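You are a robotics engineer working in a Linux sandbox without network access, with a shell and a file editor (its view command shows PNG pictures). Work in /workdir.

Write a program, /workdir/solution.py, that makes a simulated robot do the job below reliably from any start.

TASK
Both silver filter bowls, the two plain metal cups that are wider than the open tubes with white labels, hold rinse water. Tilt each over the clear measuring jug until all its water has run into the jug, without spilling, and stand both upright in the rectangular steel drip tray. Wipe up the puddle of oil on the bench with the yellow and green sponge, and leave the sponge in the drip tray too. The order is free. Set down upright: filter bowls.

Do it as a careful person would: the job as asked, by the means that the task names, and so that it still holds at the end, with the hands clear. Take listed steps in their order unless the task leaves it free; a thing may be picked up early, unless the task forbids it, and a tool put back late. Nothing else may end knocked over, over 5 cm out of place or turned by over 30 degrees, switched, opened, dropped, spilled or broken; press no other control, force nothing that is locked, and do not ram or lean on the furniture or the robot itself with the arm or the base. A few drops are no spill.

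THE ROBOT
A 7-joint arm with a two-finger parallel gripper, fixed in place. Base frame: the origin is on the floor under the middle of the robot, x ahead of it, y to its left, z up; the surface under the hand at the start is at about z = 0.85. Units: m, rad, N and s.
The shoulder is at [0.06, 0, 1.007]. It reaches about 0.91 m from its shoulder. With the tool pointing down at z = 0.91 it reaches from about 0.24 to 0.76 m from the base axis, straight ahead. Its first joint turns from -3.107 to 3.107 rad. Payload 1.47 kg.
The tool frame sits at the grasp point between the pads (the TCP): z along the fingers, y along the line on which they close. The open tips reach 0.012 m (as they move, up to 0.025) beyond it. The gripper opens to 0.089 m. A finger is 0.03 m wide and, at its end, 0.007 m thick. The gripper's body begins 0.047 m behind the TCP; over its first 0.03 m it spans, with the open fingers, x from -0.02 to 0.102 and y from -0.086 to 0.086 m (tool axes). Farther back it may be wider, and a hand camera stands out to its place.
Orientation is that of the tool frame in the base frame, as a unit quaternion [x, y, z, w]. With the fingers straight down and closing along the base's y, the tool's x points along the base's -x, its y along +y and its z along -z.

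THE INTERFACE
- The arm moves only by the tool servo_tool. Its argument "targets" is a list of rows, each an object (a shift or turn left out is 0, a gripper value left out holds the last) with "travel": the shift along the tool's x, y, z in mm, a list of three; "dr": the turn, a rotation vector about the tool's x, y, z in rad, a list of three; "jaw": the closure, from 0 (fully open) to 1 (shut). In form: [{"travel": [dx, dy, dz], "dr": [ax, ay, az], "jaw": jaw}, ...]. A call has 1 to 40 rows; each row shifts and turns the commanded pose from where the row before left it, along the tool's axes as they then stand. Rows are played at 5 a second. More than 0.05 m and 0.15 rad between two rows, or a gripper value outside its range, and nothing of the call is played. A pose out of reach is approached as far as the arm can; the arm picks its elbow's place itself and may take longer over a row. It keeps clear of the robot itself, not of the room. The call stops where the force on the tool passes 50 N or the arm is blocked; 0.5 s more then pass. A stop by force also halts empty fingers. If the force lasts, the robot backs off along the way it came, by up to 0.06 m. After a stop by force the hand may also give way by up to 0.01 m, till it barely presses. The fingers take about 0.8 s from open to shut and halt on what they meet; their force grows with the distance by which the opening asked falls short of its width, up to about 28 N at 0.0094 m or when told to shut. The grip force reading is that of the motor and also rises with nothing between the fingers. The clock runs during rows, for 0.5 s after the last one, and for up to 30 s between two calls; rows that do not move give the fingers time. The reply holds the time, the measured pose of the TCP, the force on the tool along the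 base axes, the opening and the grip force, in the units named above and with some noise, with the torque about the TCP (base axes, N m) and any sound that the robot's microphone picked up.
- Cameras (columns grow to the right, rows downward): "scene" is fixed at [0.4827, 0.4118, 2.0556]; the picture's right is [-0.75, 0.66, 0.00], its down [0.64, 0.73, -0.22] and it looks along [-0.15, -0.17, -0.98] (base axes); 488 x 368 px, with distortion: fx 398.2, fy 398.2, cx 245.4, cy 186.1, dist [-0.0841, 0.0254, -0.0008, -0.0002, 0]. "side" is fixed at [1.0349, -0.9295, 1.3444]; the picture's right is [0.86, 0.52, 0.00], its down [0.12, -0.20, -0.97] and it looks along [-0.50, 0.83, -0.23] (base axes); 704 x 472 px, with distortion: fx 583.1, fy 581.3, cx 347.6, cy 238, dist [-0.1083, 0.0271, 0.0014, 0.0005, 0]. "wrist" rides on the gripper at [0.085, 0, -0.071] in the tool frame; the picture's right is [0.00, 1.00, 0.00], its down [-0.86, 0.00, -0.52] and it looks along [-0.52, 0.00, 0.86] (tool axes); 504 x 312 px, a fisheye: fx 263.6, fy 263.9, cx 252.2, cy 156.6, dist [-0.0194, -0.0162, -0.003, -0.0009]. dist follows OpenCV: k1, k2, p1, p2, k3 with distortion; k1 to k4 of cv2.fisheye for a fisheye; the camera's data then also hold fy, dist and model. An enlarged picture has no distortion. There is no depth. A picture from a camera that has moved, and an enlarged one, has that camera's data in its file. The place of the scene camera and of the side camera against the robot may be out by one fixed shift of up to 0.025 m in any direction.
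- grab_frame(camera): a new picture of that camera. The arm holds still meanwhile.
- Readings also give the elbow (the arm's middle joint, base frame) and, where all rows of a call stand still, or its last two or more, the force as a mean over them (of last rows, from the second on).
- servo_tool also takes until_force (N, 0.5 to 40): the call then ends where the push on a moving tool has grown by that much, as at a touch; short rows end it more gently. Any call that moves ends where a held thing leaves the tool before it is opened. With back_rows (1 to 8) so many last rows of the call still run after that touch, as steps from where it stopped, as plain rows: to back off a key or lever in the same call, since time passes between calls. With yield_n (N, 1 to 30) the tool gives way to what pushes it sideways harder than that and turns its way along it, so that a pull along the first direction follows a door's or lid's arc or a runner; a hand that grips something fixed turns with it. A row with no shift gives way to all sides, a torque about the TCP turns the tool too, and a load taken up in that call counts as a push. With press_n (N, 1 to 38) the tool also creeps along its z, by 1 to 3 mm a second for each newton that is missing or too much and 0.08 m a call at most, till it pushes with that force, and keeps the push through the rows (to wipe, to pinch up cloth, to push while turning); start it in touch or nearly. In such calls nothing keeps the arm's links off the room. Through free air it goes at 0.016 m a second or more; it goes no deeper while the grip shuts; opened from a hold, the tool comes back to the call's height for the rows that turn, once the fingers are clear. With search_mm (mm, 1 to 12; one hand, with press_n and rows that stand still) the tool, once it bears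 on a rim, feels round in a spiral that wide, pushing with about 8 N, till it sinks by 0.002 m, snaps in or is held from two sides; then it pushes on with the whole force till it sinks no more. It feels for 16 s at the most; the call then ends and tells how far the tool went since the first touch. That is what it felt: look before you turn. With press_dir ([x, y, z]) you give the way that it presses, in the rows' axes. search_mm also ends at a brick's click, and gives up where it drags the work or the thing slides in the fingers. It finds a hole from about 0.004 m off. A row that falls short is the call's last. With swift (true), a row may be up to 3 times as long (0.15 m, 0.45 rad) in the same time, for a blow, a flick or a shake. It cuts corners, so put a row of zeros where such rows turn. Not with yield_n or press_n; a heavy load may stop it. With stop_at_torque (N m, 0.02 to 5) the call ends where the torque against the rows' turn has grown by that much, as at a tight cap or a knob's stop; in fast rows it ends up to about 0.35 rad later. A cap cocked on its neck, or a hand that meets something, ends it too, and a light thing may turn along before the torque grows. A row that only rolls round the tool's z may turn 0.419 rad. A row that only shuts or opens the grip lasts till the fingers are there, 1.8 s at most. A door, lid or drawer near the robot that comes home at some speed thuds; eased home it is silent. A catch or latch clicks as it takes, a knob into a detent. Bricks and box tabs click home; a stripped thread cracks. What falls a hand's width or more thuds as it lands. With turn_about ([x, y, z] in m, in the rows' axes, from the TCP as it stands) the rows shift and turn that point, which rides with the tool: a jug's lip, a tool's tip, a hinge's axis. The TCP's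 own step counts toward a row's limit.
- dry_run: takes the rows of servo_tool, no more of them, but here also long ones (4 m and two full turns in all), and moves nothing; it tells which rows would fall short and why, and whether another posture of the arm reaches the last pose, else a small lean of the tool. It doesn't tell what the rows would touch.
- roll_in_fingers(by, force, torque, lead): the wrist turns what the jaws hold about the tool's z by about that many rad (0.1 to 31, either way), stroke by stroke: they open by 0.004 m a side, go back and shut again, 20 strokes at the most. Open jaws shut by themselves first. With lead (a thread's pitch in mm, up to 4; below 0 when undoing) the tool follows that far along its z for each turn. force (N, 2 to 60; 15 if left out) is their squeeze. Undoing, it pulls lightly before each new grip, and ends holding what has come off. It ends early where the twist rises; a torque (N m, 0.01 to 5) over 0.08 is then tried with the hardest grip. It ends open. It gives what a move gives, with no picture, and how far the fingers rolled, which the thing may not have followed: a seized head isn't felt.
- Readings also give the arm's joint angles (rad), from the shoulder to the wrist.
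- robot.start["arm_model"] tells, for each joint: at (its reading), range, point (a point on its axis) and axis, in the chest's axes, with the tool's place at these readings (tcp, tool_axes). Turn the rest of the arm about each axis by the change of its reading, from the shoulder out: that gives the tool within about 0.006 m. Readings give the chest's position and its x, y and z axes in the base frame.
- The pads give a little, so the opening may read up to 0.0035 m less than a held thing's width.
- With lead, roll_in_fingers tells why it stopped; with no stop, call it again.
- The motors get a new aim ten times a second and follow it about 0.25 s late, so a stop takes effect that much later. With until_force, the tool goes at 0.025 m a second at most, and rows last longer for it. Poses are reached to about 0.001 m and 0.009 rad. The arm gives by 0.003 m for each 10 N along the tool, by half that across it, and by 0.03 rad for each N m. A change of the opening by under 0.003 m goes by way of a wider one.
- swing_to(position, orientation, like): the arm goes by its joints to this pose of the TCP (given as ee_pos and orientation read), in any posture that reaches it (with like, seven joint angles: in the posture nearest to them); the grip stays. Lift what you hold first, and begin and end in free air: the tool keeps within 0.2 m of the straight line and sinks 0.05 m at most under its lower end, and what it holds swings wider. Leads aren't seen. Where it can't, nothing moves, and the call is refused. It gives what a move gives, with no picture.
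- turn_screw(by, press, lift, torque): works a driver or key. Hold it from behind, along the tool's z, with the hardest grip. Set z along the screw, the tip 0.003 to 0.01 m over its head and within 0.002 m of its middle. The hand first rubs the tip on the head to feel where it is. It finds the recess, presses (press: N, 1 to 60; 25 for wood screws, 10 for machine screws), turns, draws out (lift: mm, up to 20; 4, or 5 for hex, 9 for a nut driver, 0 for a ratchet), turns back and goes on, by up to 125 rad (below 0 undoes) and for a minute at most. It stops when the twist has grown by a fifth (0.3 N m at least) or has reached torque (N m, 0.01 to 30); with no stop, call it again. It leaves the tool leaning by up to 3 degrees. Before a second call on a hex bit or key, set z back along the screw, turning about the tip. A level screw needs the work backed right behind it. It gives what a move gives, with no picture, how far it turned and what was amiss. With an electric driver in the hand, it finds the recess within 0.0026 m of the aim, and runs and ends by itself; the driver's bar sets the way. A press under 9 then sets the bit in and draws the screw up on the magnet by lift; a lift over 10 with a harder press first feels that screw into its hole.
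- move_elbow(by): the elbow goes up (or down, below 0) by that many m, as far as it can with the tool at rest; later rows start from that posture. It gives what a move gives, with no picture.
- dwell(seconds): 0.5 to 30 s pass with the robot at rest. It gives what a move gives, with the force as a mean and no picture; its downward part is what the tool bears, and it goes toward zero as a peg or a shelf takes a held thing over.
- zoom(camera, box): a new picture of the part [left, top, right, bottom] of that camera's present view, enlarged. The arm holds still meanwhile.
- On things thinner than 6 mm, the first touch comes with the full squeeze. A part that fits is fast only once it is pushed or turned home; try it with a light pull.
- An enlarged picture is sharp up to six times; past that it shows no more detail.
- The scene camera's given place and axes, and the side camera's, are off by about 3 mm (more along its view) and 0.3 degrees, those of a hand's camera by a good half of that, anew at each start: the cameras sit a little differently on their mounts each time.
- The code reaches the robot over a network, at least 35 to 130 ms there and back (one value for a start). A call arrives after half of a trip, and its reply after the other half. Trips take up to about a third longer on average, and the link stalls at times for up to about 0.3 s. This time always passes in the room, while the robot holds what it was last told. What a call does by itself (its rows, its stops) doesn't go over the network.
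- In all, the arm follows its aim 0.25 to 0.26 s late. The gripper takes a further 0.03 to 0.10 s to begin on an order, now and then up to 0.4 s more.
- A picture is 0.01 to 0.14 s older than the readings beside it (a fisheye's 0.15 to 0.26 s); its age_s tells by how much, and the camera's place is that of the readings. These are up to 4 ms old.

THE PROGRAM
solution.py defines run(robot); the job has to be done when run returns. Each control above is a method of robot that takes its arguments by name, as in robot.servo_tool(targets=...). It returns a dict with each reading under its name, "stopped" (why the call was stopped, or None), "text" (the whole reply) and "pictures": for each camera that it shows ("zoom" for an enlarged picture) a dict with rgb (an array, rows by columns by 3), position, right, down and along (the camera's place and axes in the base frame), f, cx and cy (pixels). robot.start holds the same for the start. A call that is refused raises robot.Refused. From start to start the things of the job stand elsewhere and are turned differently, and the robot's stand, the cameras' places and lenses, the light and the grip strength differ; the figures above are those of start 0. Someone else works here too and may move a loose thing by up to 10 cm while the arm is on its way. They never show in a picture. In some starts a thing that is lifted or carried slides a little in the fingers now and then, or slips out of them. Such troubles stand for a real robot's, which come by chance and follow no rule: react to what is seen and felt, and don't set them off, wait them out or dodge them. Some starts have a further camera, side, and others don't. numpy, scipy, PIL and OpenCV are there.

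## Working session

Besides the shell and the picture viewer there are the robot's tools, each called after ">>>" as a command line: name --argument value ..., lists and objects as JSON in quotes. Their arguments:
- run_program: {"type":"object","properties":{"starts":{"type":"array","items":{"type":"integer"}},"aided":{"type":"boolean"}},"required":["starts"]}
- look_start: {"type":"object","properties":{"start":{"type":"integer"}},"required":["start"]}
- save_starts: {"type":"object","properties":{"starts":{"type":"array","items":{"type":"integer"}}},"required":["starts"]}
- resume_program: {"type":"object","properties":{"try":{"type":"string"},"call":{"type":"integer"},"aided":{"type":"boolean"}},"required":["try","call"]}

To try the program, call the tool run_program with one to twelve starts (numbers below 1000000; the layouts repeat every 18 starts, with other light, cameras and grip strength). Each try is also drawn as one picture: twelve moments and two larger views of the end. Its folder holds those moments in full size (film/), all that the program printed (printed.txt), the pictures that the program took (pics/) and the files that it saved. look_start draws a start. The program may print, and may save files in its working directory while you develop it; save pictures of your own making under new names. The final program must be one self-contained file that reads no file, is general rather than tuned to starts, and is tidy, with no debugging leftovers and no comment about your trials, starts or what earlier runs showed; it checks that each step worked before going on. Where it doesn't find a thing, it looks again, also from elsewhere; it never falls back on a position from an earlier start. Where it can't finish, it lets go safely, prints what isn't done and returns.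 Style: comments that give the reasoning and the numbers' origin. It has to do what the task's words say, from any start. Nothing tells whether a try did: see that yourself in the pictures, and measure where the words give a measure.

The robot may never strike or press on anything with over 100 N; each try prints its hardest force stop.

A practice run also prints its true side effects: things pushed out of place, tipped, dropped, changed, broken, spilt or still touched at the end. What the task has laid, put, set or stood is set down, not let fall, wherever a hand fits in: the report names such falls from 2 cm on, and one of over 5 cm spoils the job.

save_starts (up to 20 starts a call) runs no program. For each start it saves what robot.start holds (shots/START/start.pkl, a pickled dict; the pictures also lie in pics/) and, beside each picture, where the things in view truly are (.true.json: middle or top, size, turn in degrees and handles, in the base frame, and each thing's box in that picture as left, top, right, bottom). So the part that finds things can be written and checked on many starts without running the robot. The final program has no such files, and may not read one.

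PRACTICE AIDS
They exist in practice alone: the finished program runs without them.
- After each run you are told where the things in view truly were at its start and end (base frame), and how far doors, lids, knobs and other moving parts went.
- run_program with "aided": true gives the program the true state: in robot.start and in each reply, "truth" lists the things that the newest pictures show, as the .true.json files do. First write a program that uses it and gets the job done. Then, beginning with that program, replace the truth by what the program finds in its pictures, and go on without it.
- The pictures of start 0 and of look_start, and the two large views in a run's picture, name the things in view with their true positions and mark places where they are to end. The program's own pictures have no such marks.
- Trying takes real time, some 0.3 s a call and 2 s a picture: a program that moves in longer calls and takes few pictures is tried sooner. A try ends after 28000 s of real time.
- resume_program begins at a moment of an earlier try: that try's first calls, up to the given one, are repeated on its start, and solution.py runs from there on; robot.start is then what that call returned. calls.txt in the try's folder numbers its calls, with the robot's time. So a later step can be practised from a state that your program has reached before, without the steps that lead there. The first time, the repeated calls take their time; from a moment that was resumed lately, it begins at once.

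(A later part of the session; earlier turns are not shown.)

```bash
cd /workdir && cat src/10_head.py src/20_arm.py src/30_eyes.py
```

```text
"""Empty both filter bowls into the jug, stand them in the drip tray, wipe up the oil and
leave the sponge in the tray.

All is found with the hand's camera, whose place is known best and which gets close enough to
show the clear jug. The bench is surveyed before each thing is taken, which also shows what the
last step achieved. A bowl, the jug and the sponge are measured once more just before the hand
gets to them, since they may have been moved meanwhile. Every motion is chosen among many
candidates, which are first played on a model of the arm and the bench.

Units are m, rad, N and s, in the base frame. A pose is (x, y, z, yaw, dip, roll): the fingers
point toward the heading yaw and dip below the level, with the hand's camera on their upper or
forward side. They close along a level line, unless the hand is rolled about the heading.
"""
from collections import Counter
from dataclasses import dataclass, replace
from functools import partial
from itertools import islice, product

import cv2
import numpy as np
from scipy import ndimage
from scipy.spatial.transform import Rotation

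rad = np.radians

# Sizes of the things, measured on enlarged pictures of them.
BENCH = 0.85                            # height of the bench top, from the task
BOWL_R, BOWL_H = 0.037, 0.12            # the collar at the rim; the body is 2 mm slimmer
JUG_R, JUG_H = 0.06, 0.145              # at the mouth
HANDLE_OUT, HANDLE_H = 0.112, 0.135     # how far the jug's handle stands from its axis, its top
TRAY_HALF, TRAY_H = np.array([0.14, 0.10]), 0.05
TRAY_FLOOR = BENCH + 0.004
SPONGE_HALF, SPONGE_H = np.array([0.045, 0.03]), 0.032

# Radius and height of the upright round things. The last three are only kept clear of.
ROUND = {"bowl": (BOWL_R, BOWL_H), "jug": (JUG_R, JUG_H), "tube": (0.03, 0.11),
         "housing": (0.055, 0.29), "dish": (0.076, 0.042)}
PLATE_R, PLATE_H = 0.114, 0.012         # the plate under the housing

# The robot: from the task's figures, and its stand as the cameras show it.
SHOULDER = np.array([0.06, 0.0, 1.007])
MAST, MAST_R, ELBOW_R = np.array([-0.08, 0.17]), 0.03, 0.075
FULL_OPENING = 0.089
REACH = 0.92                            # from the first axis; nothing farther out matters
WORK_AREA = (0.45, 0.1), 0.58           # middle and half side of a square round the arm's reach
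UP = np.array([0.0, 0.0, 1.0])


class Trouble(Exception):
    """A step did not go as planned; the message tells what was seen or felt."""


@dataclass
class Thing:
    kind: str
    xy: np.ndarray
    yaw: float | None = None            # long side of tray or sponge, handle of the jug
    score: float = 1.0                  # how well the pictures bear it out


def distance(a, b):
    return np.linalg.norm(a.xy - b.xy)


def heading(angle):
    """Level unit vectors (x, y) toward these angles."""
    return np.stack([np.cos(angle), np.sin(angle)], -1)


def polar(xy):
    """Distance and bearing from the arm's first axis."""
    d = np.asarray(xy)[..., :2] - SHOULDER[:2]
    return np.hypot(d[..., 0], d[..., 1]), np.arctan2(d[..., 1], d[..., 0])


def wrap(angle, period=2 * np.pi):
    return (angle + period / 2) % period - period / 2


def to_local(xy, centre, yaw):
    """Coordinates along and across a thing that lies at centre, turned by yaw."""
    d = np.asarray(xy) - centre
    return np.stack([d @ heading(yaw), d @ heading(yaw + np.pi / 2)], -1)


def from_local(uv, centre, yaw):
    uv = np.asarray(uv)
    return centre + uv[..., :1] * heading(yaw) + uv[..., 1:] * heading(yaw + np.pi / 2)


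def box_gap(xy, centre, yaw, half):
    """Distance from a rectangle's outline, below zero inside it."""
    d = np.abs(to_local(xy, centre, yaw)) - half
    return np.linalg.norm(np.maximum(d, 0), axis=-1) + np.minimum(d.max(-1), 0)


# ---------------------------------------------------------------- the arm's model

ARC_LEGS = 6


def tool_axes(pose):
    """Rotation matrices of poses; the columns are the tool's x, y and z."""
    pose = np.asarray(pose)
    c, s = np.cos(pose[..., 3]), np.sin(pose[..., 3])
    cd, sd, cr, sr = (f(pose[..., k, None]) for k in (4, 5) for f in (np.cos, np.sin))
    ahead, right = np.stack([c, s, 0 * c], -1), np.stack([s, -c, 0 * c], -1)
    up, right = cr * UP + sr * right, cr * right - sr * UP
    return np.stack([sd * ahead + cd * up, right, cd * ahead - sd * up], -1)


def pose_with(point_on_tool, place, yaw, dip, roll=0.0):
    """The pose that brings a point that rides on the tool to this place."""
    return np.r_[place - tool_axes([0, 0, 0, yaw, dip, roll]) @ point_on_tool, yaw, dip, roll]


def shifted(pose, up=0.0, back=0.0):
    """The pose raised, and drawn back against its heading."""
    return pose + np.r_[-back * heading(pose[3]), up, 0, 0, 0]


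def arc(a, b, legs=ARC_LEGS):
    """Poses from a to b that go round the robot's base rather than past it."""
    (ra, ta), (rb, tb) = polar(a), polar(b)
    share = np.linspace(0, 1, legs + 1)[1:, None]
    poses = a + share * (b - a)
    radius, bearing = ra + share * (rb - ra), ta + share[:, 0] * (tb - ta)
    poses[:, :2] = SHOULDER[:2] + radius * heading(bearing)
    return list(poses)


def hand_spheres(opening):
    """The gripper as spheres (x, y, z, radius) in the tool frame; the first 12 are the pads."""
    half = opening / 2
    tip = 0.012 + 0.3 * min(FULL_OPENING - opening, 0.04)   # the tips advance as they close
    pads = [(x, side * (half + 0.006), tip - z, 0.007)
            for x in (-0.008, 0.008) for side in (-1, 1) for z in (0.007, 0.022, 0.038)]
    links = [(0, side * y, tip - z, 0.012) for side in (-1, 1)
             for y, z in ((half + 0.009, 0.05), (0.045 + half / 2, 0.063),
                          (0.054 + half / 2, 0.079))]
    body = [(0, y, -0.071, 0.025) for y in (-0.028, 0, 0.028)]
    body += [(0, y, z, 0.036) for y in (-0.016, 0.016) for z in (-0.10, -0.135)]
    body += [(0, 0, -0.172, 0.055), (0, 0, -0.215, 0.045), (0, 0, -0.255, 0.05)]
    cameras = [(0.088, 0, -0.074, 0.021), (0.06, 0, -0.105, 0.012), (-0.044, 0, -0.102, 0.028)]
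    return np.array(pads + links + body + cameras)


def solids(things):
    """Things as upright solids: (level distance from the outline as a function, top)."""
    def post(xy, radius, height):
        return lambda at: np.linalg.norm(at - xy, axis=-1) - radius, BENCH + height

    out = []
    for t in things:
        if t.kind == "tray":
            out.append((lambda at, t=t: np.abs(box_gap(at, t.xy, t.yaw, TRAY_HALF)) - 0.003,
                        BENCH + TRAY_H))
        elif t.kind == "sponge":
            out.append((lambda at, t=t: box_gap(at, t.xy, t.yaw, SPONGE_HALF), BENCH + SPONGE_H))
        else:
            out.append(post(t.xy, *ROUND[t.kind]))
        if t.kind == "housing":
            out.append(post(t.xy, PLATE_R, PLATE_H))
        if t.kind == "jug" and t.yaw is not None:
            half = np.array([(HANDLE_OUT - JUG_R) / 2, 0.012])
            middle = t.xy + (JUG_R + half[0]) * heading(t.yaw)
            out.append((lambda at, t=t, m=middle, h=half: box_gap(at, m, t.yaw, h),
                        BENCH + HANDLE_H))
    return out


def solid_gaps(centres, radii, obstacles):
    """For each set of spheres, its least distance from each solid."""
    gaps = []
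    for outline, top in obstacles:
        side, above = outline(centres[..., :2]), centres[..., 2] - top
        gap = np.hypot(np.maximum(side, 0), np.maximum(above, 0))
        gaps.append((gap + np.minimum(np.maximum(side, above), 0) - radii).min(-1))
    return gaps


class Arm:
    """Kinematics from arm_model. The controller moves the joints as little as it can for each
    step of the tool, so least-norm steps foretell where the elbow and the wrist will be."""

    def __init__(self, start):
        model, chest = start["arm_model"], np.array(start["chest position"])
        self.at, self.limits = np.array(model["at"]), np.array(model["range"])
        # With the third joint much beyond this, a move and its reverse end in different postures.
        self.limits[2] = -1.4, 1.4
        self.points = np.array(model["point"]) + chest
        self.axes = np.array(model["axis"]) / np.linalg.norm(model["axis"], axis=1)[:, None]
        self.cross = np.cross(self.axes[:, None], -np.eye(3))   # matrices of "axis x ..."
        self.tcp = np.array(model["tcp"]) + chest
        self.tool = Rotation.from_quat(start["orientation"]).as_matrix()
        self.stretch = np.linalg.norm(self.points[[3, 4]] - self.points[[1, 3]], axis=1).sum()

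    def forward(self, q):
        """TCP, tool axes, and a point and the axis of each joint, for rows of joint angles."""
        turn, shift = np.tile(np.eye(3), (len(q), 1, 1)), np.zeros((len(q), 3))
        points, axes = [], []
        for j, k in enumerate(self.cross):
            points.append(turn @ self.points[j] + shift)
            axes.append(turn @ self.axes[j])
            angle = (q[:, j] - self.at[j])[:, None, None]
            turn = turn @ (np.eye(3) + np.sin(angle) * k + (1 - np.cos(angle)) * (k @ k))
            shift = points[-1] - turn @ self.points[j]
        return turn @ self.tcp + shift, turn @ self.tool, np.stack(points, 1), np.stack(axes, 1)

    def step(self, q, poses, rounds, square=False):
        """Joint angles moved toward the poses by damped least-norm steps. With square, the
        arm's spare freedom draws the third joint to 0, and so the elbow to its highest."""
        goal = tool_axes(poses)
        for _ in range(rounds):
            tcp, tool, points, axes = self.forward(q)
            turn = Rotation.from_matrix(goal @ tool.transpose(0, 2, 1)).as_rotvec()
            error = np.concatenate([poses[:, :3] - tcp, turn], 1)[..., None]
            jac_t = np.concatenate([np.cross(axes, tcp[:, None] - points), axes], 2)
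            gram = jac_t.transpose(0, 2, 1) @ jac_t + 2e-5 * np.eye(6)
            dq = (jac_t @ np.linalg.solve(gram, error))[..., 0]
            if square:
                spare = np.eye(7)[2] - (jac_t @ np.linalg.solve(gram, jac_t[:, 2, :, None]))[..., 0]
                dq -= spare * q[:, 2:3] / (spare[:, 2:3] + 0.02)
            q = q + dq / np.maximum(1, np.abs(dq).max(1, keepdims=True) / 0.3)
        return q

    def squared(self, q, pose):
        """The square posture for the pose that the arm has with these joint angles."""
        seed = np.r_[polar(self.forward(q[None])[2][0, 4])[1], q[1], 0, q[3:]]
        return self.step(seed[None], pose[None], 20, square=True)[0]

    def astray(self, q):
        """Whether the elbow has drifted too far from its square place. It moves some 0.25 m
        for each rad of the third joint, so less is allowed near the mast."""
        room = np.linalg.norm(self.forward(q[None])[2][0, 3, :2] - MAST) - ELBOW_R - MAST_R
        return abs(q[2]) > np.clip(4 * room, 0.08, 0.3)

    def gaps(self, links, spheres, obstacles):
        """Least distances of the hand and the arm from each obstacle and from the robot."""
        tcp, tool, points, axes = links
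        hand = tcp[:, None] + spheres[:, :3] @ tool.transpose(0, 2, 1)
        wrist, elbow = points[:, 4], points[:, 3]
        near = np.stack([wrist - 0.05 * axes[:, 5], wrist + 0.04 * axes[:, 5],
                         wrist - 0.06 * axes[:, 4] - 0.045 * axes[:, 5],
                         wrist - 0.12 * axes[:, 4]], 1)
        far = np.stack([wrist - d * axes[:, 4] for d in (0.19, 0.26, 0.33)] + [elbow], 1)
        centres = np.concatenate([hand, near, far], 1)
        radii = np.r_[spheres[:, 3], [0.052] * 4, 0.058, 0.062, 0.065, ELBOW_R]
        gaps = solid_gaps(centres, radii, obstacles)
        gaps.append((centres[:, -8:, 2] - radii[-8:]).min(1) - BENCH - 0.06)  # over flat clutter
        # The elbow strays by some centimetres from its foretold place, so the mast seems nearer.
        to_mast = np.linalg.norm(centres[..., :2] - MAST, axis=-1) - radii - MAST_R
        gaps.append(0.4 * to_mast.min(1))
        head = np.r_[MAST, 1.6]
        gaps.append((np.linalg.norm(centres - head, axis=-1) - radii).min(1) - 0.15)
        # Folded back, the hand brings its load up to the forearm, which bows out by 3 cm.
        ahead = spheres[:, 2] > -0.11
        apart = np.linalg.norm(hand[:, ahead, None] - centres[:, None, -5:], axis=-1)
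        gaps.append((apart - spheres[ahead, 3:] - radii[-5:]).min((1, 2)) - 0.03)
        # The hand and the wrist against the base and the upper arm, taken as two capsules.
        centres, radii = centres[:, :-4] - SHOULDER, radii[:-4]
        for link in (np.tile(-0.3 * UP, (len(tcp), 1)), elbow - SHOULDER):
            share = np.einsum("nsk,nk->ns", centres, link) / (link ** 2).sum(1)[:, None]
            nearest = np.clip(share, 0, 1)[..., None] * link[:, None]
            gaps.append((np.linalg.norm(centres - nearest, axis=-1) - radii).min(1) - 0.07)
        return np.stack(gaps, 1)

    def rate(self, q_now, paths, square_legs, spheres, obstacles):
        """Plays paths (lists of poses, all from the present one) and gives each one's cost;
        infinite where it is out of reach, meets a joint's limit or would touch something.
        On so many first legs the posture is kept square."""
        paths = np.array(paths)
        q = np.tile(self.squared(q_now, paths[0, 0]) if square_legs else q_now, (len(paths), 1))
        first = self.gaps(self.forward(q[:1]), spheres, obstacles)[0]
        least = np.minimum(0.003, first - 0.002)    # a path may lead out of a tight place
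        gaps = np.full((len(paths), len(first)), 1.0)
        spare_angle, spare_reach = np.ones(len(paths)), np.ones(len(paths))
        travel, live = np.zeros(len(paths)), np.arange(len(paths))
        for leg in range(paths.shape[1] - 1):
            change = np.abs(paths[live, leg + 1] - paths[live, leg])
            count = int(np.ceil((change / np.repeat([0.03, 0.15], 3)).max()))
            for share in np.linspace(0, 1, count + 1)[1:]:
                poses = (1 - share) * paths[live, leg] + share * paths[live, leg + 1]
                moved = self.step(q[live], poses, 3, square=leg < square_legs)
                links = self.forward(moved)
                jump = np.abs(moved - q[live]).max(1)
                q[live] = moved
                travel[live] += jump
                gaps[live] = np.minimum(gaps[live], self.gaps(links, spheres, obstacles))
                spare = np.minimum(moved - self.limits[:, 0], self.limits[:, 1] - moved).min(1)
                spare_angle[live] = np.minimum(spare_angle[live], spare)
                spare = self.stretch - np.linalg.norm(links[2][:, 4] - SHOULDER, axis=1)
                spare_reach[live] = np.minimum(spare_reach[live], spare)
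                good = np.linalg.norm(links[0] - poses[:, :3], axis=1) < 0.002
                good &= (gaps[live] > least).all(1) & (jump < 0.6)
                live = live[good & (spare_angle[live] > 0.08) & (spare_reach[live] > 0.003)]
                if not len(live):
                    return np.full(len(paths), np.inf)
        # Room beyond 4 cm, 0.4 rad to a limit or 3 cm to full stretch gains nothing more.
        cost = (4 * (np.maximum(0, 1 - gaps / 0.04) ** 2).sum(1) + 0.1 * travel
                + np.maximum(0, 1 - spare_angle / 0.4) ** 2
                + np.maximum(0, 1 - spare_reach / 0.03) ** 2)
        return np.where(np.isin(np.arange(len(paths)), live), cost, np.inf)


# ---------------------------------------------------------------- pictures

class View:
    """A picture with its camera, and a mask of the pixels that show the room."""

    def __init__(self, picture):
        self.picture, self.place = picture, np.array(picture["position"])
        self.axes = np.array([picture[k] for k in ("right", "down", "along")])
        self.rgb = picture["rgb"].astype(np.float32)
        self.free = np.zeros(self.rgb.shape[:2], np.uint8)
        self.free[2:-2, 2:-2] = 1
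        if picture.get("model") == "fisheye":       # its corners are black
            rows, columns = np.indices(self.free.shape)
            self.free[np.hypot(columns - picture["cx"], rows - picture["cy"]) > picture["f"]] = 0

    def pixels(self, points):
        """Where points (base frame) show in the picture; far outside it if they don't."""
        p = self.picture
        x, y, z = np.moveaxis((points - self.place) @ self.axes.T, -1, 0)
        k = p.get("dist")
        if p.get("model") == "fisheye":
            radius = np.hypot(x, y) + 1e-9
            angle = np.arctan2(radius, z)
            scale = angle * np.polyval([*k[::-1], 1], angle ** 2) / radius
            u, v, ahead = x * scale, y * scale, angle < 1.3
        else:
            u, v = x / np.maximum(z, 1e-3), y / np.maximum(z, 1e-3)
            r2 = u * u + v * v
            ahead = (z > 1e-3) & (r2 < 3)
            if k is not None:
                scale = np.polyval([k[4], k[1], k[0], 1], r2)
                u, v = (u * scale + 2 * k[2] * u * v + k[3] * (r2 + 2 * u * u),
                        v * scale + 2 * k[3] * u * v + k[2] * (r2 + 2 * v * v))
        uv = np.stack([p["f"] * u + p["cx"], p.get("fy", p["f"]) * v + p["cy"]], -1)
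        return np.where(ahead[..., None], uv, -1e4).astype(np.float32)

    def hide(self, centres, radii):
        """Masks what these spheres cover."""
        rim = np.stack([np.cos(np.arange(12) * np.pi / 6), np.sin(np.arange(12) * np.pi / 6)], 1)
        for centre, radius in zip(centres, radii):
            across = np.linalg.svd((centre - self.place)[None])[2][1:]
            uv = self.pixels(centre + radius * rim @ across)
            uv = uv[uv[:, 0] > -1e3]
            if len(uv) > 2:
                cv2.fillConvexPoly(self.free, cv2.convexHull(uv.round().astype(np.int32)), 0)

    def bench_colour(self):
        """The logarithm of the bench's colour in this picture: that of its light grey parts."""
        colours = np.log(self.rgb[::3, ::3][self.free[::3, ::3] > 0] + 4)
        grey = colours[(np.ptp(colours, axis=1) < 0.25) & (colours.max(1) < np.log(245))]
        grey = grey if len(grey) > 100 else colours
        return np.median(grey[grey.mean(1) >= np.percentile(grey.mean(1), 60)], axis=0)

    def plane(self, grid, z):
        """The picture as it falls on the level plane z, and where that is seen."""
        uv = self.pixels(np.dstack([grid.xy, np.full(grid.xy.shape[:2], z)]))
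        # Smoothed first where a cell spans several pixels, lest fine lines break up.
        span = grid.cell * self.picture["f"] / max(self.place[2] - z, 0.05)
        rgb = cv2.GaussianBlur(self.rgb, (0, 0), 0.4 * span) if span > 1.5 else self.rgb
        image = cv2.remap(rgb, uv, None, cv2.INTER_LINEAR, borderMode=cv2.BORDER_REPLICATE)
        seen = cv2.remap(self.free, uv, None, cv2.INTER_NEAREST) > 0
        # Slanting rays smear a plane's picture too much: none under 30 degrees is used.
        steep = np.linalg.norm(grid.xy - self.place[:2], axis=-1) < 1.73 * (self.place[2] - z)
        return image, seen & steep


class Grid:
    """Square cells over a part of the bench; rows run along y and columns along x."""

    def __init__(self, centre, half, cell):
        steps = np.arange(-round(half / cell), round(half / cell) + 1) * cell
        self.cell = cell
        self.xy = np.dstack(np.meshgrid(centre[0] + steps, centre[1] + steps))

    def near(self, xy, distance):
        return np.linalg.norm(self.xy - xy, axis=-1) < distance

    def inside(self, corners):
        """The cells within a convex outline."""
        cells = np.rint((corners - self.xy[0, 0]) / self.cell).astype(np.int32)
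        return cv2.fillConvexPoly(np.zeros(self.xy.shape[:2], np.uint8), cells, 1) > 0


# ---------------------------------------------------------------- finding things by outline

def circle(radius, height):
    """An outline: its height, its points, and the angles of their normals."""
    angles = np.linspace(0, 2 * np.pi, 48, endpoint=False)
    return height, radius * heading(angles), angles


def rectangle(half, height):
    """The straight parts of a rectangle with rounded corners."""
    points, normals = [], []
    for k in range(4):
        out, along = (half if k % 2 == 0 else half[::-1])
        for s in np.arange(0.006, along - 0.02, 0.012):
            points += [from_local([out, side * s], 0, k * np.pi / 2) for side in (-1, 1)]
            normals += [k * np.pi / 2] * 2
    return height, np.array(points), np.array(normals)


def handle():
    """About the jug's axis: the grain of the handle's top bar, its outer bend, its lower end,
    and the spout's two sides across from it."""
    bar = np.array(list(product((0.066, 0.07, 0.074), np.linspace(-0.008, 0.008, 5))))
    across = np.array([-0.004, 0, 0.004])
    sides = np.linspace(-0.024, 0.024, 12)
    return [(0.13, bar, np.full(len(bar), np.pi / 2)),
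            (0.122, np.c_[[0.101] * 3, across], np.zeros(3)),
            (0.04, np.c_[[0.088] * 3, across], np.zeros(3)),
            (0.142, np.c_[0.62 * np.abs(sides) - 0.069, sides], -rad(32) * np.sign(sides))]


# Where the things show edges: read off the hand's pictures, laid on planes and averaged.
OUTLINES = {"bowl": [circle(0.036, 0.12), circle(0.031, 0.12), circle(0.034, 0.003)],
            "jug": [circle(0.058, 0.142), circle(0.042, 0.003), circle(0.049, 0.003)],
            "tray": [rectangle((0.1385, 0.098), 0.046), rectangle((0.1335, 0.094), 0.003)],
            "housing": [circle(0.047, 0.29), circle(0.054, 0.29)],
            "dish": [circle(0.072, 0.033), circle(0.064, 0.003)],
            "tube": [circle(0.026, 0.11)]}


def edges(image, seen):
    """Edges as vectors of twice their angle, so that light to dark counts as dark to light.
    Each is measured against its surroundings: the clear jug's faint ones then count as much as
    those of steel, while grain points every way and cancels."""
    grey = np.log(image.mean(-1) + 10)
    grey = cv2.GaussianBlur(grey, (0, 0), 0.7) - cv2.GaussianBlur(grey, (0, 0), 2)  # no shadows
    slope = cv2.Sobel(grey, cv2.CV_32F, 1, 0) + 1j * cv2.Sobel(grey, cv2.CV_32F, 0, 1)
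    grain = max(2 * np.percentile(np.abs(slope[seen]), 30), 0.02)
    return seen * slope ** 2 / (cv2.GaussianBlur(np.abs(slope) ** 2, (0, 0), 1.5) + grain ** 2)


class Matcher:
    """Lays views on level planes. An outline is sharp only on the plane of its own height,
    where all the views agree on it."""

    def __init__(self, views, grid):
        self.views, self.grid, self.planes = views, grid, {}

    def plane(self, height):
        """The sum of the views' edges on that plane, and how many views see each cell."""
        if height not in self.planes:
            field = np.zeros(self.grid.xy.shape[:2], np.complex64)
            count = np.zeros(field.shape, np.float32)
            for view in self.views:
                image, seen = view.plane(self.grid, BENCH + height)
                if seen.sum() > 100:
                    field += edges(image, seen)
                    count += seen
            self.planes[height] = field, count
        return self.planes[height]

    def votes(self, outlines, yaw):
        """How well the edges follow the outlines, for a thing at each cell: about 0.7 for a
        true match and 0 by chance."""
        total = weight = 0
        along = partial(cv2.filter2D, ddepth=-1, borderType=cv2.BORDER_CONSTANT)
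        for height, points, normals in outlines:
            field, count = self.plane(height)
            offsets = np.rint(from_local(points, 0, yaw) / self.grid.cell).astype(int)
            half = np.abs(offsets).max()
            kernel = np.zeros((2 * half + 1,) * 2, np.complex64)
            kernel[half + offsets[:, 1], half + offsets[:, 0]] = np.exp(2j * (normals + yaw))
            kernel /= len(points) * len(outlines)
            total += along(field.real, kernel=kernel.real) + along(field.imag, kernel=kernel.imag)
            weight += along(count, kernel=np.abs(kernel))
        # A short arc may agree by chance: it counts less, and under a third of the outline not
        # at all.
        return (weight > 0.33) * total / (weight + 0.06 * len(self.views))

    def matches(self, kind, allowed, yaws=(0.0,), outlines=None):
        """The matches among the allowed cells, the best first, each 5 cm from those before."""
        votes = np.array([self.votes(outlines or OUTLINES[kind], yaw) for yaw in yaws])
        while True:
            scores = np.where(allowed, votes.max(0), -1)
            row, column = np.unravel_index(scores.argmax(), scores.shape)
            yaw = yaws[votes[:, row, column].argmax()] if len(yaws) > 1 else None
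            yield Thing(kind, self.grid.xy[row, column], yaw, scores[row, column])
            allowed = allowed & ~self.grid.near(self.grid.xy[row, column], 0.05)


def locate(views, thing, within):
    """The best match for the thing within that distance of its supposed place."""
    size = np.linalg.norm(TRAY_HALF) if thing.kind == "tray" else ROUND[thing.kind][0]
    grid = Grid(thing.xy, size + within + 0.01, 0.002)
    yaws = thing.yaw + rad(np.arange(-4, 5)) if thing.kind == "tray" else (0.0,)
    found = next(Matcher(views, grid).matches(thing.kind, grid.near(thing.xy, within), yaws))
    return found if thing.kind == "tray" else replace(found, yaw=thing.yaw)


def find_handle(views, jug):
    """The heading of the jug's handle."""
    grid = Grid(jug.xy, 0.12, 0.002)
    yaws = rad(np.arange(0, 360, 3))
    return next(Matcher(views, grid).matches("jug", grid.near(jug.xy, 0.003), yaws, handle())).yaw


def find_outlined(views, bench, bowls, known_trays):
    """The tray and the round things that stand within the bench's outline, with so many bowls.
    The most distinct kinds are sought first, and each thing claims its place; so a bowl isn't
    taken for a tube, nor a tube's rim for a bowl's step."""
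    coarse, fine = (Matcher(views, Grid(*WORK_AREA, cell)) for cell in (0.004, 0.002))
    # The tray may cover the bench up to its edge, and so lie outside its bare outline.
    beside = ndimage.distance_transform_edt(~coarse.grid.inside(bench)) * coarse.grid.cell
    allowed = (beside < TRAY_HALF[0]) & (polar(coarse.grid.xy)[0] < REACH)
    for tray in known_trays:    # once filled it is less distinct; a move takes it 0.1 m at most
        allowed &= coarse.grid.near(tray.xy, 0.15)
    # On the coarse grid any long straight edges pass for the tray; the fine one tells them apart.
    trays = coarse.matches("tray", allowed, rad(np.arange(0, 180, 4)))
    tray = max((locate(views, next(trays), 0.012) for _ in range(8)), key=lambda t: t.score)
    things = [tray] if tray.score > 0.55 else []
    free = fine.grid.inside(bench) | (box_gap(fine.grid.xy, tray.xy, tray.yaw, TRAY_HALF) < 0)
    free &= polar(fine.grid.xy)[0] < REACH
    # How many there are, and a score between those of true and of chance matches.
    for kind, count, least in (("housing", 1, 0.5), ("dish", 1, 0.45), ("bowl", bowls, 0.45),
                               ("jug", 1, 0.42), ("tube", 3, 0.45)):
        for thing in islice(fine.matches(kind, free), count):
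            if thing.score > least:
                things.append(thing)
                free = free & ~fine.grid.near(thing.xy, ROUND[kind][0] + 0.025)
    return things


# ---------------------------------------------------------------- a bowl from close by

# Radius and depth of the rings seen from above: the rim's edges, the collar's step, the bottom.
BOWL_RINGS = np.array([(0.036, 0), (0.034, 0), (0.0344, 0.0107), (0.0321, 0.0122), (0.0322, 0.115)])


def fit_bowl(view, rim, up, side, spans):
    """Seeks a bowl near the one with this rim's middle and axis (up), from coarse to fine.
    spans: the ranges of its shift ahead, to the side and up, and of its lean ahead.
    Returns the rim's middle, the lean and a score."""
    frame = np.array([np.cross(up, side), side, up])
    around = heading(np.linspace(0, 2 * np.pi, 40, endpoint=False))
    ahead, aside = np.moveaxis(BOWL_RINGS[:, :1, None] * around, -1, 0)
    depth = BOWL_RINGS[:, 1:]
    steps = np.array([0.003, 0.003, 0.003, rad(5)]) * (np.ptp(spans, axis=1) > 0)
    axes = [np.arange(low, high + 1e-6, step or 1) for (low, high), step in zip(spans, steps)]
    for shrink in (4, 2, 1):
        small = cv2.resize(view.rgb, None, None, 1 / shrink, 1 / shrink, cv2.INTER_AREA)
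        field = edges(small, np.ones(small.shape[:2], bool))
        tries = np.array(list(product(*axes)))
        x, y, z, lean = tries.T[..., None, None]
        local = np.stack([x + ahead * np.cos(lean) - depth * np.sin(lean), y + aside,
                          z - ahead * np.sin(lean) - depth * np.cos(lean)], -1)
        uv = (view.pixels(rim + local @ frame) + 0.5) / shrink - 0.5
        along = (np.roll(uv, 1, 2) - np.roll(uv, -1, 2)) @ [1, 1j]
        found = ndimage.map_coordinates(field, [uv[..., 1], uv[..., 0]], order=1)
        scores = -(found * np.exp(-2j * np.angle(along))).real.mean((1, 2))
        best, steps = tries[scores.argmax()], steps / 2.2
        axes = [np.unique(value + step * np.arange(-3, 4)) for value, step in zip(best, steps)]
    return rim + best[:3] @ frame, best[3], scores.max()


def standing_bowl(view, bowl):
    """The bowl as it stands on the bench, just before the fingers."""
    spans = [(-0.012, 0.012), (-0.012, 0.012), (-0.006, 0.006), (0, 0)]
    rim, _, score = fit_bowl(view, np.r_[bowl.xy, BENCH + BOWL_H], UP, np.array([1, 0, 0]), spans)
    return Thing("bowl", rim[:2], score=score)
```

```bash
cd /workdir && cat src/35_colour.py src/40_hand.py src/50_holds.py
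```

```text
# ---------------------------------------------------------------- finding things by colour

def tints(views, grid, z):
    """How much yellower, redder and lighter than the bench each cell of the plane z is, as
    logarithms of ratios. The median over the views drops glints and things in the way."""
    layers = []
    for view in views:
        image, seen = view.plane(grid, z)
        layers.append(np.where(seen[..., None], np.log(image + 4) - view.bench_colour(), np.inf))
    layers = np.sort(layers, axis=0)
    count = np.isfinite(layers[..., 0]).sum(0)
    middle = np.take_along_axis(layers, (np.maximum(count - 1, 0) // 2)[None, ..., None], 0)[0]
    red, green, blue = np.moveaxis(np.where(count[..., None] > 0, middle, 0), -1, 0)
    return (red + green) / 2 - blue, red - green, (red + green) / 2, count > 0


def blobs(mask):
    """The connected parts of a mask, the largest first."""
    labels, count = ndimage.label(mask)
    return sorted((labels == k for k in range(1, count + 1)), key=np.sum, reverse=True)


def is_bare(yellower, redder, lighter, seen):
    """Cells of the bench's own grey; a shadow may take a third of its light."""
    return seen & (np.abs(yellower) < 0.1) & (np.abs(redder) < 0.05) & (lighter > -0.45)


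def find_bench(views):
    """The corners of the bench's outline: the convex hull of the largest bare stretch."""
    grid = Grid(*WORK_AREA, 0.004)
    bare = blobs(ndimage.binary_opening(is_bare(*tints(views, grid, BENCH)), iterations=3))
    if not bare:
        raise Trouble("the bench isn't seen")
    return cv2.convexHull(grid.xy[bare[0]].astype(np.float32))[:, 0]


def is_green(yellower, redder):
    """The sponge's top has about 1.7 times as much green as red; the cloth is bluer."""
    return (redder < -0.22) & (yellower > -0.1)


def find_sponge(views, grid):
    """Green patches with the size of the sponge's top, the best fitting first."""
    green = is_green(*tints(views, grid, BENCH + SPONGE_H - 0.002)[:2])
    matches = []
    for blob in blobs(ndimage.binary_opening(green, iterations=2)):
        centre, sides, angle = cv2.minAreaRect(grid.xy[blob].astype(np.float32))
        yaw = rad(angle) + (np.pi / 2 if sides[1] > sides[0] else 0)
        score = 1 - np.abs(np.sort(sides)[::-1] / (2 * SPONGE_HALF) - 1).max()
        if score > 0.6:
            matches.append(Thing("sponge", np.array(centre), wrap(yaw, np.pi), score))
    return sorted(matches, key=lambda t: -t.score)


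def find_oil(views, grid):
    """Patches of oil as arrays of places, the largest first. Oil is about 0.35 yellower than
    the bench and no redder; the floor and the sponge's side are redder, and neither lies amid
    bare bench."""
    yellower, redder, lighter, seen = tints(views, grid, BENCH)
    yellower, redder = (cv2.blur(t.astype(np.float32), (3, 3)) for t in (yellower, redder))
    oily = (yellower > 0.1) & (yellower < 0.7) & (np.abs(redder) < 0.06) & (lighter > -0.45)
    bare, patches = is_bare(yellower, redder, lighter, seen), []
    for blob in blobs(ndimage.binary_opening(oily)):
        around = ndimage.binary_dilation(blob, iterations=round(0.012 / grid.cell))
        around &= ~ndimage.binary_dilation(blob, iterations=round(0.004 / grid.cell)) & seen
        if blob.sum() * grid.cell ** 2 > 3e-5 and around.any() and bare[around].mean() > 0.7:
            patches.append(grid.xy[blob])
    return patches


def find_puddle(views):
    """The puddle's middle, or None. Yellowish reflections cover less than 12 square cm."""
    grid = Grid(*WORK_AREA, 0.003)
    patches = [p for p in find_oil(views, grid) if len(p) * grid.cell ** 2 > 12e-4]
    return patches[0].mean(0) if patches else None


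# ---------------------------------------------------------------- the real hand

class Hand:
    """Turns poses into rows for servo_tool, and keeps the latest readings."""

    def __init__(self, robot):
        self.robot, self.arm = robot, Arm(robot.start)
        self.reading = robot.start
        self.pose = np.r_[0, 0, 0, polar(self.reading["ee_pos"])[1], 0, 0]
        self.adopt_measured()

    @property
    def opening(self):
        return self.reading["opening"]

    @property
    def squeezes(self):
        """Fingers that stand apart with nothing between them read under 1 N."""
        return self.reading["grip_force"] > 3

    @property
    def joints(self):
        return np.array(self.reading["joint angles"])

    def measured(self):
        return (np.array(self.reading["ee_pos"]),
                Rotation.from_quat(self.reading["orientation"]).as_matrix())

    def adopt_measured(self):
        """Takes the measured pose for the commanded one, as after a stop."""
        place, self.axes = self.measured()
        x, y, z = self.axes.T
        yaw, dip = self.pose[3:5]
        if abs(y[2]) < 0.5:     # rolled farther, the two can't be told apart
            # Counted from the bearing, the yaw stays within half a turn, as the last joint does.
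            yaw += wrap(np.arctan2(y[0], -y[1]) - yaw)
            dip = np.arctan2(-z[2], x[2])
        self.pose = np.r_[place, yaw, dip, np.arctan2(-y[2], y[:2] @ heading(yaw - np.pi / 2))]

    def move(self, poses, step=0.03, turn=0.13, jaw=None, **options):
        """Goes through the poses with at most step (m) and turn (rad) a row. Returns why it
        stopped early, or None."""
        rows = []
        for goal in poses:
            change = goal - self.pose
            count = max(np.linalg.norm(change[:3]) / step, np.linalg.norm(change[3:]) / turn, 1)
            for pose in np.linspace(self.pose, goal, int(np.ceil(count - 1e-6)) + 1)[1:]:
                axes = tool_axes(pose)
                rows.append({"travel": (1000 * self.axes.T @ (pose - self.pose)[:3]).tolist(),
                             "dr": Rotation.from_matrix(self.axes.T @ axes).as_rotvec().tolist()})
                self.pose, self.axes = pose, axes
        if jaw is not None:
            rows[0]["jaw"] = jaw
        stopped = None
        while rows and not stopped:
            self.reading = self.robot.servo_tool(targets=rows[:40], **options)
            stopped, rows = self.reading["stopped"], rows[40:]
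        # Rows build on the commanded pose, which the arm reaches to about a millimetre.
        place, axes = self.measured()
        miss = np.linalg.norm(place - self.pose[:3])
        twist = Rotation.from_matrix(axes.T @ self.axes).magnitude()
        if stopped or "press_n" in options or miss > 0.003 or twist > 0.02:
            self.adopt_measured()
        if not stopped and "press_n" not in options and (miss > 0.015 or twist > 0.1):
            stopped = f"the arm fell short by {miss:.3f} m and {twist:.2f} rad"
        return stopped

    def go(self, poses, **options):
        """A move that is expected to run to its end."""
        stopped = self.move(poses, **options)
        if stopped:
            raise Trouble(f"a move was stopped: {stopped}")

    def set_opening(self, width):
        self.reading = self.robot.servo_tool(targets=[{"jaw": 1 - width / FULL_OPENING}])
        return self.opening

    def load(self, seconds):
        """The weight on the tool, as a mean over that time at rest."""
        self.reading = self.robot.dwell(seconds=seconds)
        return -self.reading["mean force"][2]

    def settle(self):
        """Waits till the hand is at rest: its camera's pictures are 0.25 s old."""
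        for _ in range(8):
            before = self.measured()[0]
            self.load(0.5)
            if np.linalg.norm(self.measured()[0] - before) < 0.0012:
                return

    def swing(self, pose, like):
        """Goes to the pose by the joints, in that posture; stays if that is refused."""
        quaternion = Rotation.from_matrix(tool_axes(pose)).as_quat()
        try:
            self.reading = self.robot.swing_to(position=pose[:3].tolist(), like=like.tolist(),
                                               orientation=quaternion.tolist())
        except self.robot.Refused:
            return
        self.pose = pose
        self.adopt_measured()

    def swing_square(self, pose):
        """Swings to a pose in free air, into a square posture whatever the present one is."""
        _, bearing = polar(pose)
        seed = np.array([[bearing, -0.3, 0, 1.7, 0, 1.3, bearing - pose[3]]])
        self.swing(pose, self.arm.step(seed, pose[None], 20, square=True)[0])

    def square_up(self):
        """Least-norm moves let the elbow drift aside, which uses up the joints' range. This
        brings it back, the tool staying in place: in swings of 0.3 rad it strays by a degree."""
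        if not self.arm.astray(self.joints):
            return
        pose, square = self.pose, self.arm.squared(self.joints, self.pose)
        count = int(np.ceil(np.abs(square - self.joints).max() / 0.3))
        between = np.linspace(self.joints, square, count + 1)[1:]
        for like in self.arm.step(between, np.tile(pose, (count, 1)), 8):
            self.swing(pose, like)

    def travel(self, pose, step, turn):
        """Goes round the base to this pose, a row a leg, and keeps the posture square."""
        length = np.linalg.norm(np.diff([self.pose] + arc(self.pose, pose), axis=0)[:, :3], axis=1)
        legs = max(ARC_LEGS * length.max() / step, np.linalg.norm((pose - self.pose)[3:]) / turn)
        poses = arc(self.pose, pose, int(1.05 * legs) + 1)
        while poses:
            self.square_up()
            # As far in one call as the elbow will stay near its place.
            q, count = self.joints, 0
            while count < len(poses) and not (count and self.arm.astray(q)):
                q, count = self.arm.step(q[None], poses[count][None], 3)[0], count + 1
            self.go(poses[:count], step=step, turn=turn)
            poses = poses[count:]
        self.square_up()


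# ---------------------------------------------------------------- how things are held

CRUISE = 1.125      # TCP height at which a held bowl's foot passes 4 cm over the jug
WRIST = 0.247       # how far the wrist's axes lie behind the TCP, from arm_model

# The bowl is tilted sideways, so that it lies on a finger: tilted forward, it would be held by
# the pads' friction alone, and swivel. For each tilt (degrees): how far the lip is beyond the
# jug's axis and how high over its rim. Up to 44 degrees, where the camera sees the jug beside
# the bowl, all is higher than the rim; then the bowl and the lower knuckle stay 12 mm off it.
POUR = np.array([[0, -0.05, 0.16], [30, -0.03, 0.138], [44, 0.0, 0.11], [47, 0.0, 0.079],
                 [60, 0.0, 0.064], [75, -0.008, 0.062], [90, -0.012, 0.062], [110, -0.012, 0.062]])
BOWL_WEIGHT = 2.35      # of an empty one, as the force sensor gives it
# The squeeze grows by 3 N for each mm under the bowl's width of 0.072. Fingers that come off its
# rim snap in: at the full squeeze with 0.13 J, where 0.04 J topple it. So it is lifted with half
# that force, which stores a quarter, and gets the full squeeze only for the pour.
BOWL_LIFT_GRIP, BOWL_POUR_GRIP = 0.068, 0.06

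# How far from the tray's outside things are set down: their half size, and 17 mm for the wall
# and for errors.
BOWL_MARGIN, SPONGE_MARGIN = BOWL_R + 0.017, SPONGE_HALF[0] + 0.017

SPONGE_GRIP = 0.046     # squeezed to this from 0.06, the foam is held with about 5 N
SPONGE_TIP = 0.0235     # how far the tips reach beyond the TCP while they hold it


@dataclass
class BowlHold:
    """How a bowl sits in the hand: the tool's dip at which it is upright, and its rim's middle
    in the tool frame."""
    dip: float
    rim: np.ndarray
    empty: bool = False
    kind = "bowl"
    free = FULL_OPENING     # the opening at which it is let go
    slack = 0.012           # how much earlier or later than foreseen it may come to rest

    @classmethod
    def planned(cls, dip):
        """From the side, the bowl's axis 10 mm ahead of the TCP and its rim 36 mm higher. So
        the pads lie below the collar, the rim stays 6 mm off the palm, the hand passes over
        the tray's wall, and the camera looks into the bowl."""
        return cls(dip, 0.036 * np.array([np.cos(dip), 0, -np.sin(dip)]) + [0, 0, 0.01])

    @property
    def up(self):
        return np.array([np.cos(self.dip), 0, -np.sin(self.dip)])

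    @property
    def spoilt(self):
        """With its rim down at the pads, the water would run over a finger."""
        return not self.empty and self.rim @ self.up < 0.012

    def spheres(self):
        depths = np.array([[0.025], [0.06], [0.09]])
        return np.c_[self.rim - depths * self.up, [BOWL_R] * 3]

    def resting(self, xy, floor, yaw):
        """The pose in which the bowl stands upright there."""
        return pose_with(self.rim, np.r_[xy, floor + BOWL_H], yaw, self.dip)

    def pouring(self, jug, yaw, side, degrees):
        """The pose at this tilt toward the hand's right (side 1) or left (-1)."""
        beyond, above = (np.interp(degrees, POUR[:, 0], POUR[:, k]) for k in (1, 2))
        place = np.r_[jug.xy + beyond * heading(yaw - side * np.pi / 2), BENCH + JUG_H + above]
        lip = self.rim + [0, side * BOWL_R, 0]
        return pose_with(lip, place, yaw, self.dip, side * rad(degrees))

    def follow(self, hand, view):
        """Measures how the bowl sits now, since it may slide or swivel. False if it is gone."""
        if not hand.squeezes:
            return False
        place, axes = hand.measured()
        spans = [(-0.012, 0.012), (-0.003, 0.003), (-0.048, 0.015), rad([-25, 25])]
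        expected = place + axes @ self.rim
        rim, lean, score = fit_bowl(view, expected, axes @ self.up, axes[:, 1], spans)
        if score > 0.65:
            self.rim = (rim - place) @ axes * [1, 0, 1]
            self.dip -= lean if abs(lean) > rad(4) else 0       # less is within the fit's error
        return True


@dataclass
class SpongeHold:
    """The sponge held across its width, green side up; dip is the tool's when it lies flat."""
    dip: float
    kind = "sponge"
    free = 0.074            # this opening leaves it 7 mm on each side
    slack = 0.02            # it can't hang lower than the fingers reach down its sides
    spoilt = False

    def resting(self, xy, floor, yaw):
        """The pose in which it lies there, the pads' lowest corner 10 mm over the floor."""
        lean = abs(np.cos(self.dip))
        place = np.r_[xy, floor + 0.01 + 0.015 * lean]
        return pose_with([0, 0, SPONGE_TIP - 0.004 * lean], place, yaw, self.dip)

    def layer(self, height):
        """Six points spread over the sponge at this height, in the tool frame."""
        pose = self.resting([0, 0], 0, 0)
        points = np.array(list(product((-0.032, 0, 0.032), (-0.016, 0.016), [height])))
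        return (points - pose[:3]) @ tool_axes(pose)

    def spheres(self):
        return np.c_[self.layer(SPONGE_H / 2), [0.017] * 6]

    def follow(self, hand, view):
        """False if the sponge is gone: neither its green is seen nor its push felt."""
        place, axes = hand.measured()
        uv = view.pixels(place + self.layer(SPONGE_H) @ axes.T)[None]
        colours = cv2.remap(view.rgb, uv, None, cv2.INTER_LINEAR, borderMode=cv2.BORDER_REPLICATE)
        red, green, blue = (np.log(colours[0] + 4) - view.bench_colour()).T
        seen = is_green((red + green) / 2 - blue, red - green).mean() > 0.6
        return seen or hand.squeezes


def gate(pose):
    """The pose at cruising height from which this one is approached. With any dip, the arm
    reaches that height where the wrist is within 0.5 m of the first axis."""
    radius, bearing = polar(pose)
    wrist_radius, _ = polar(pose[:3] - WRIST * tool_axes(pose)[:, 2])
    radius -= max(radius - 0.56, wrist_radius - 0.5, 0)
    return np.r_[SHOULDER[:2] + radius * heading(bearing), CRUISE, pose[3:]]


def headings_at(xy, most=165):
    """Yaws to either side of the place's bearing, from which the last joint's range counts."""
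    return polar(xy)[1] + rad(np.arange(-most, most + 1, 15))


def in_tray(thing, tray):
    return box_gap(thing.xy, tray.xy, tray.yaw, TRAY_HALF) < -0.015


def tray_spots(tray, margin):
    """Places in the tray that are at least margin from its outside."""
    local = [(u, v) for u in np.linspace(-1, 1, 7) for v in np.linspace(-1, 1, 4)]
    return from_local((TRAY_HALF - margin) * local, tray.xy, tray.yaw)


def bowl_spots(tray, things, another):
    """Places for a bowl in the tray, and for each the least spacing there once all is in it,
    with another bowl to come or not. Beyond 0.16 m the hand gains nothing more. What comes
    later gets the places nearer to the robot, so as not to be reached over."""
    spots = tray_spots(tray, BOWL_MARGIN)
    radius, apart = polar(spots)[0], np.linalg.norm(spots[:, None] - spots, axis=-1)
    room = np.where(radius < 0.8, 0.16, 0.12)       # farther out, few postures reach
    for t in things:
        if t.kind == "jug" or t.kind == "bowl" and in_tray(t, tray):
            room = np.minimum(room, np.linalg.norm(spots - t.xy, axis=1))
        elif t.kind == "sponge" and in_tray(t, tray):
            room *= box_gap(spots, t.xy, t.yaw, SPONGE_HALF) > BOWL_R + 0.01
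        elif t.kind == "sponge":
            room = np.minimum(room, apart[radius.argmin()] - 0.02)
    if another:
        nearer = radius[None] < radius[:, None] + 0.02
        room = np.minimum(room, (np.minimum(apart, room) * nearer).max(1))
    return spots, room


def strokes(oil, yaw, sideways, overrun):
    """Where the sponge's middle goes to cover the oil, back and forth in lanes."""
    way = yaw + sideways * np.pi / 2
    local = to_local(oil, 0, way)
    low, high = local.min(0), local.max(0)
    middle, half = (low + high) / 2, (high - low) / 2
    length = max(half[0] + overrun, 0.03)
    # Counting on the sponge's sole but for 15 mm at either edge.
    spread = max(half[1] - (SPONGE_HALF[0 if sideways else 1] - 0.015), 0.004)
    lanes = spread * np.array([0, -1, 1, 0])
    corners = [(length * end * (-1) ** k, lane) for k, lane in enumerate(lanes) for end in (-1, 1)]
    return from_local(middle + corners, 0, way)
```

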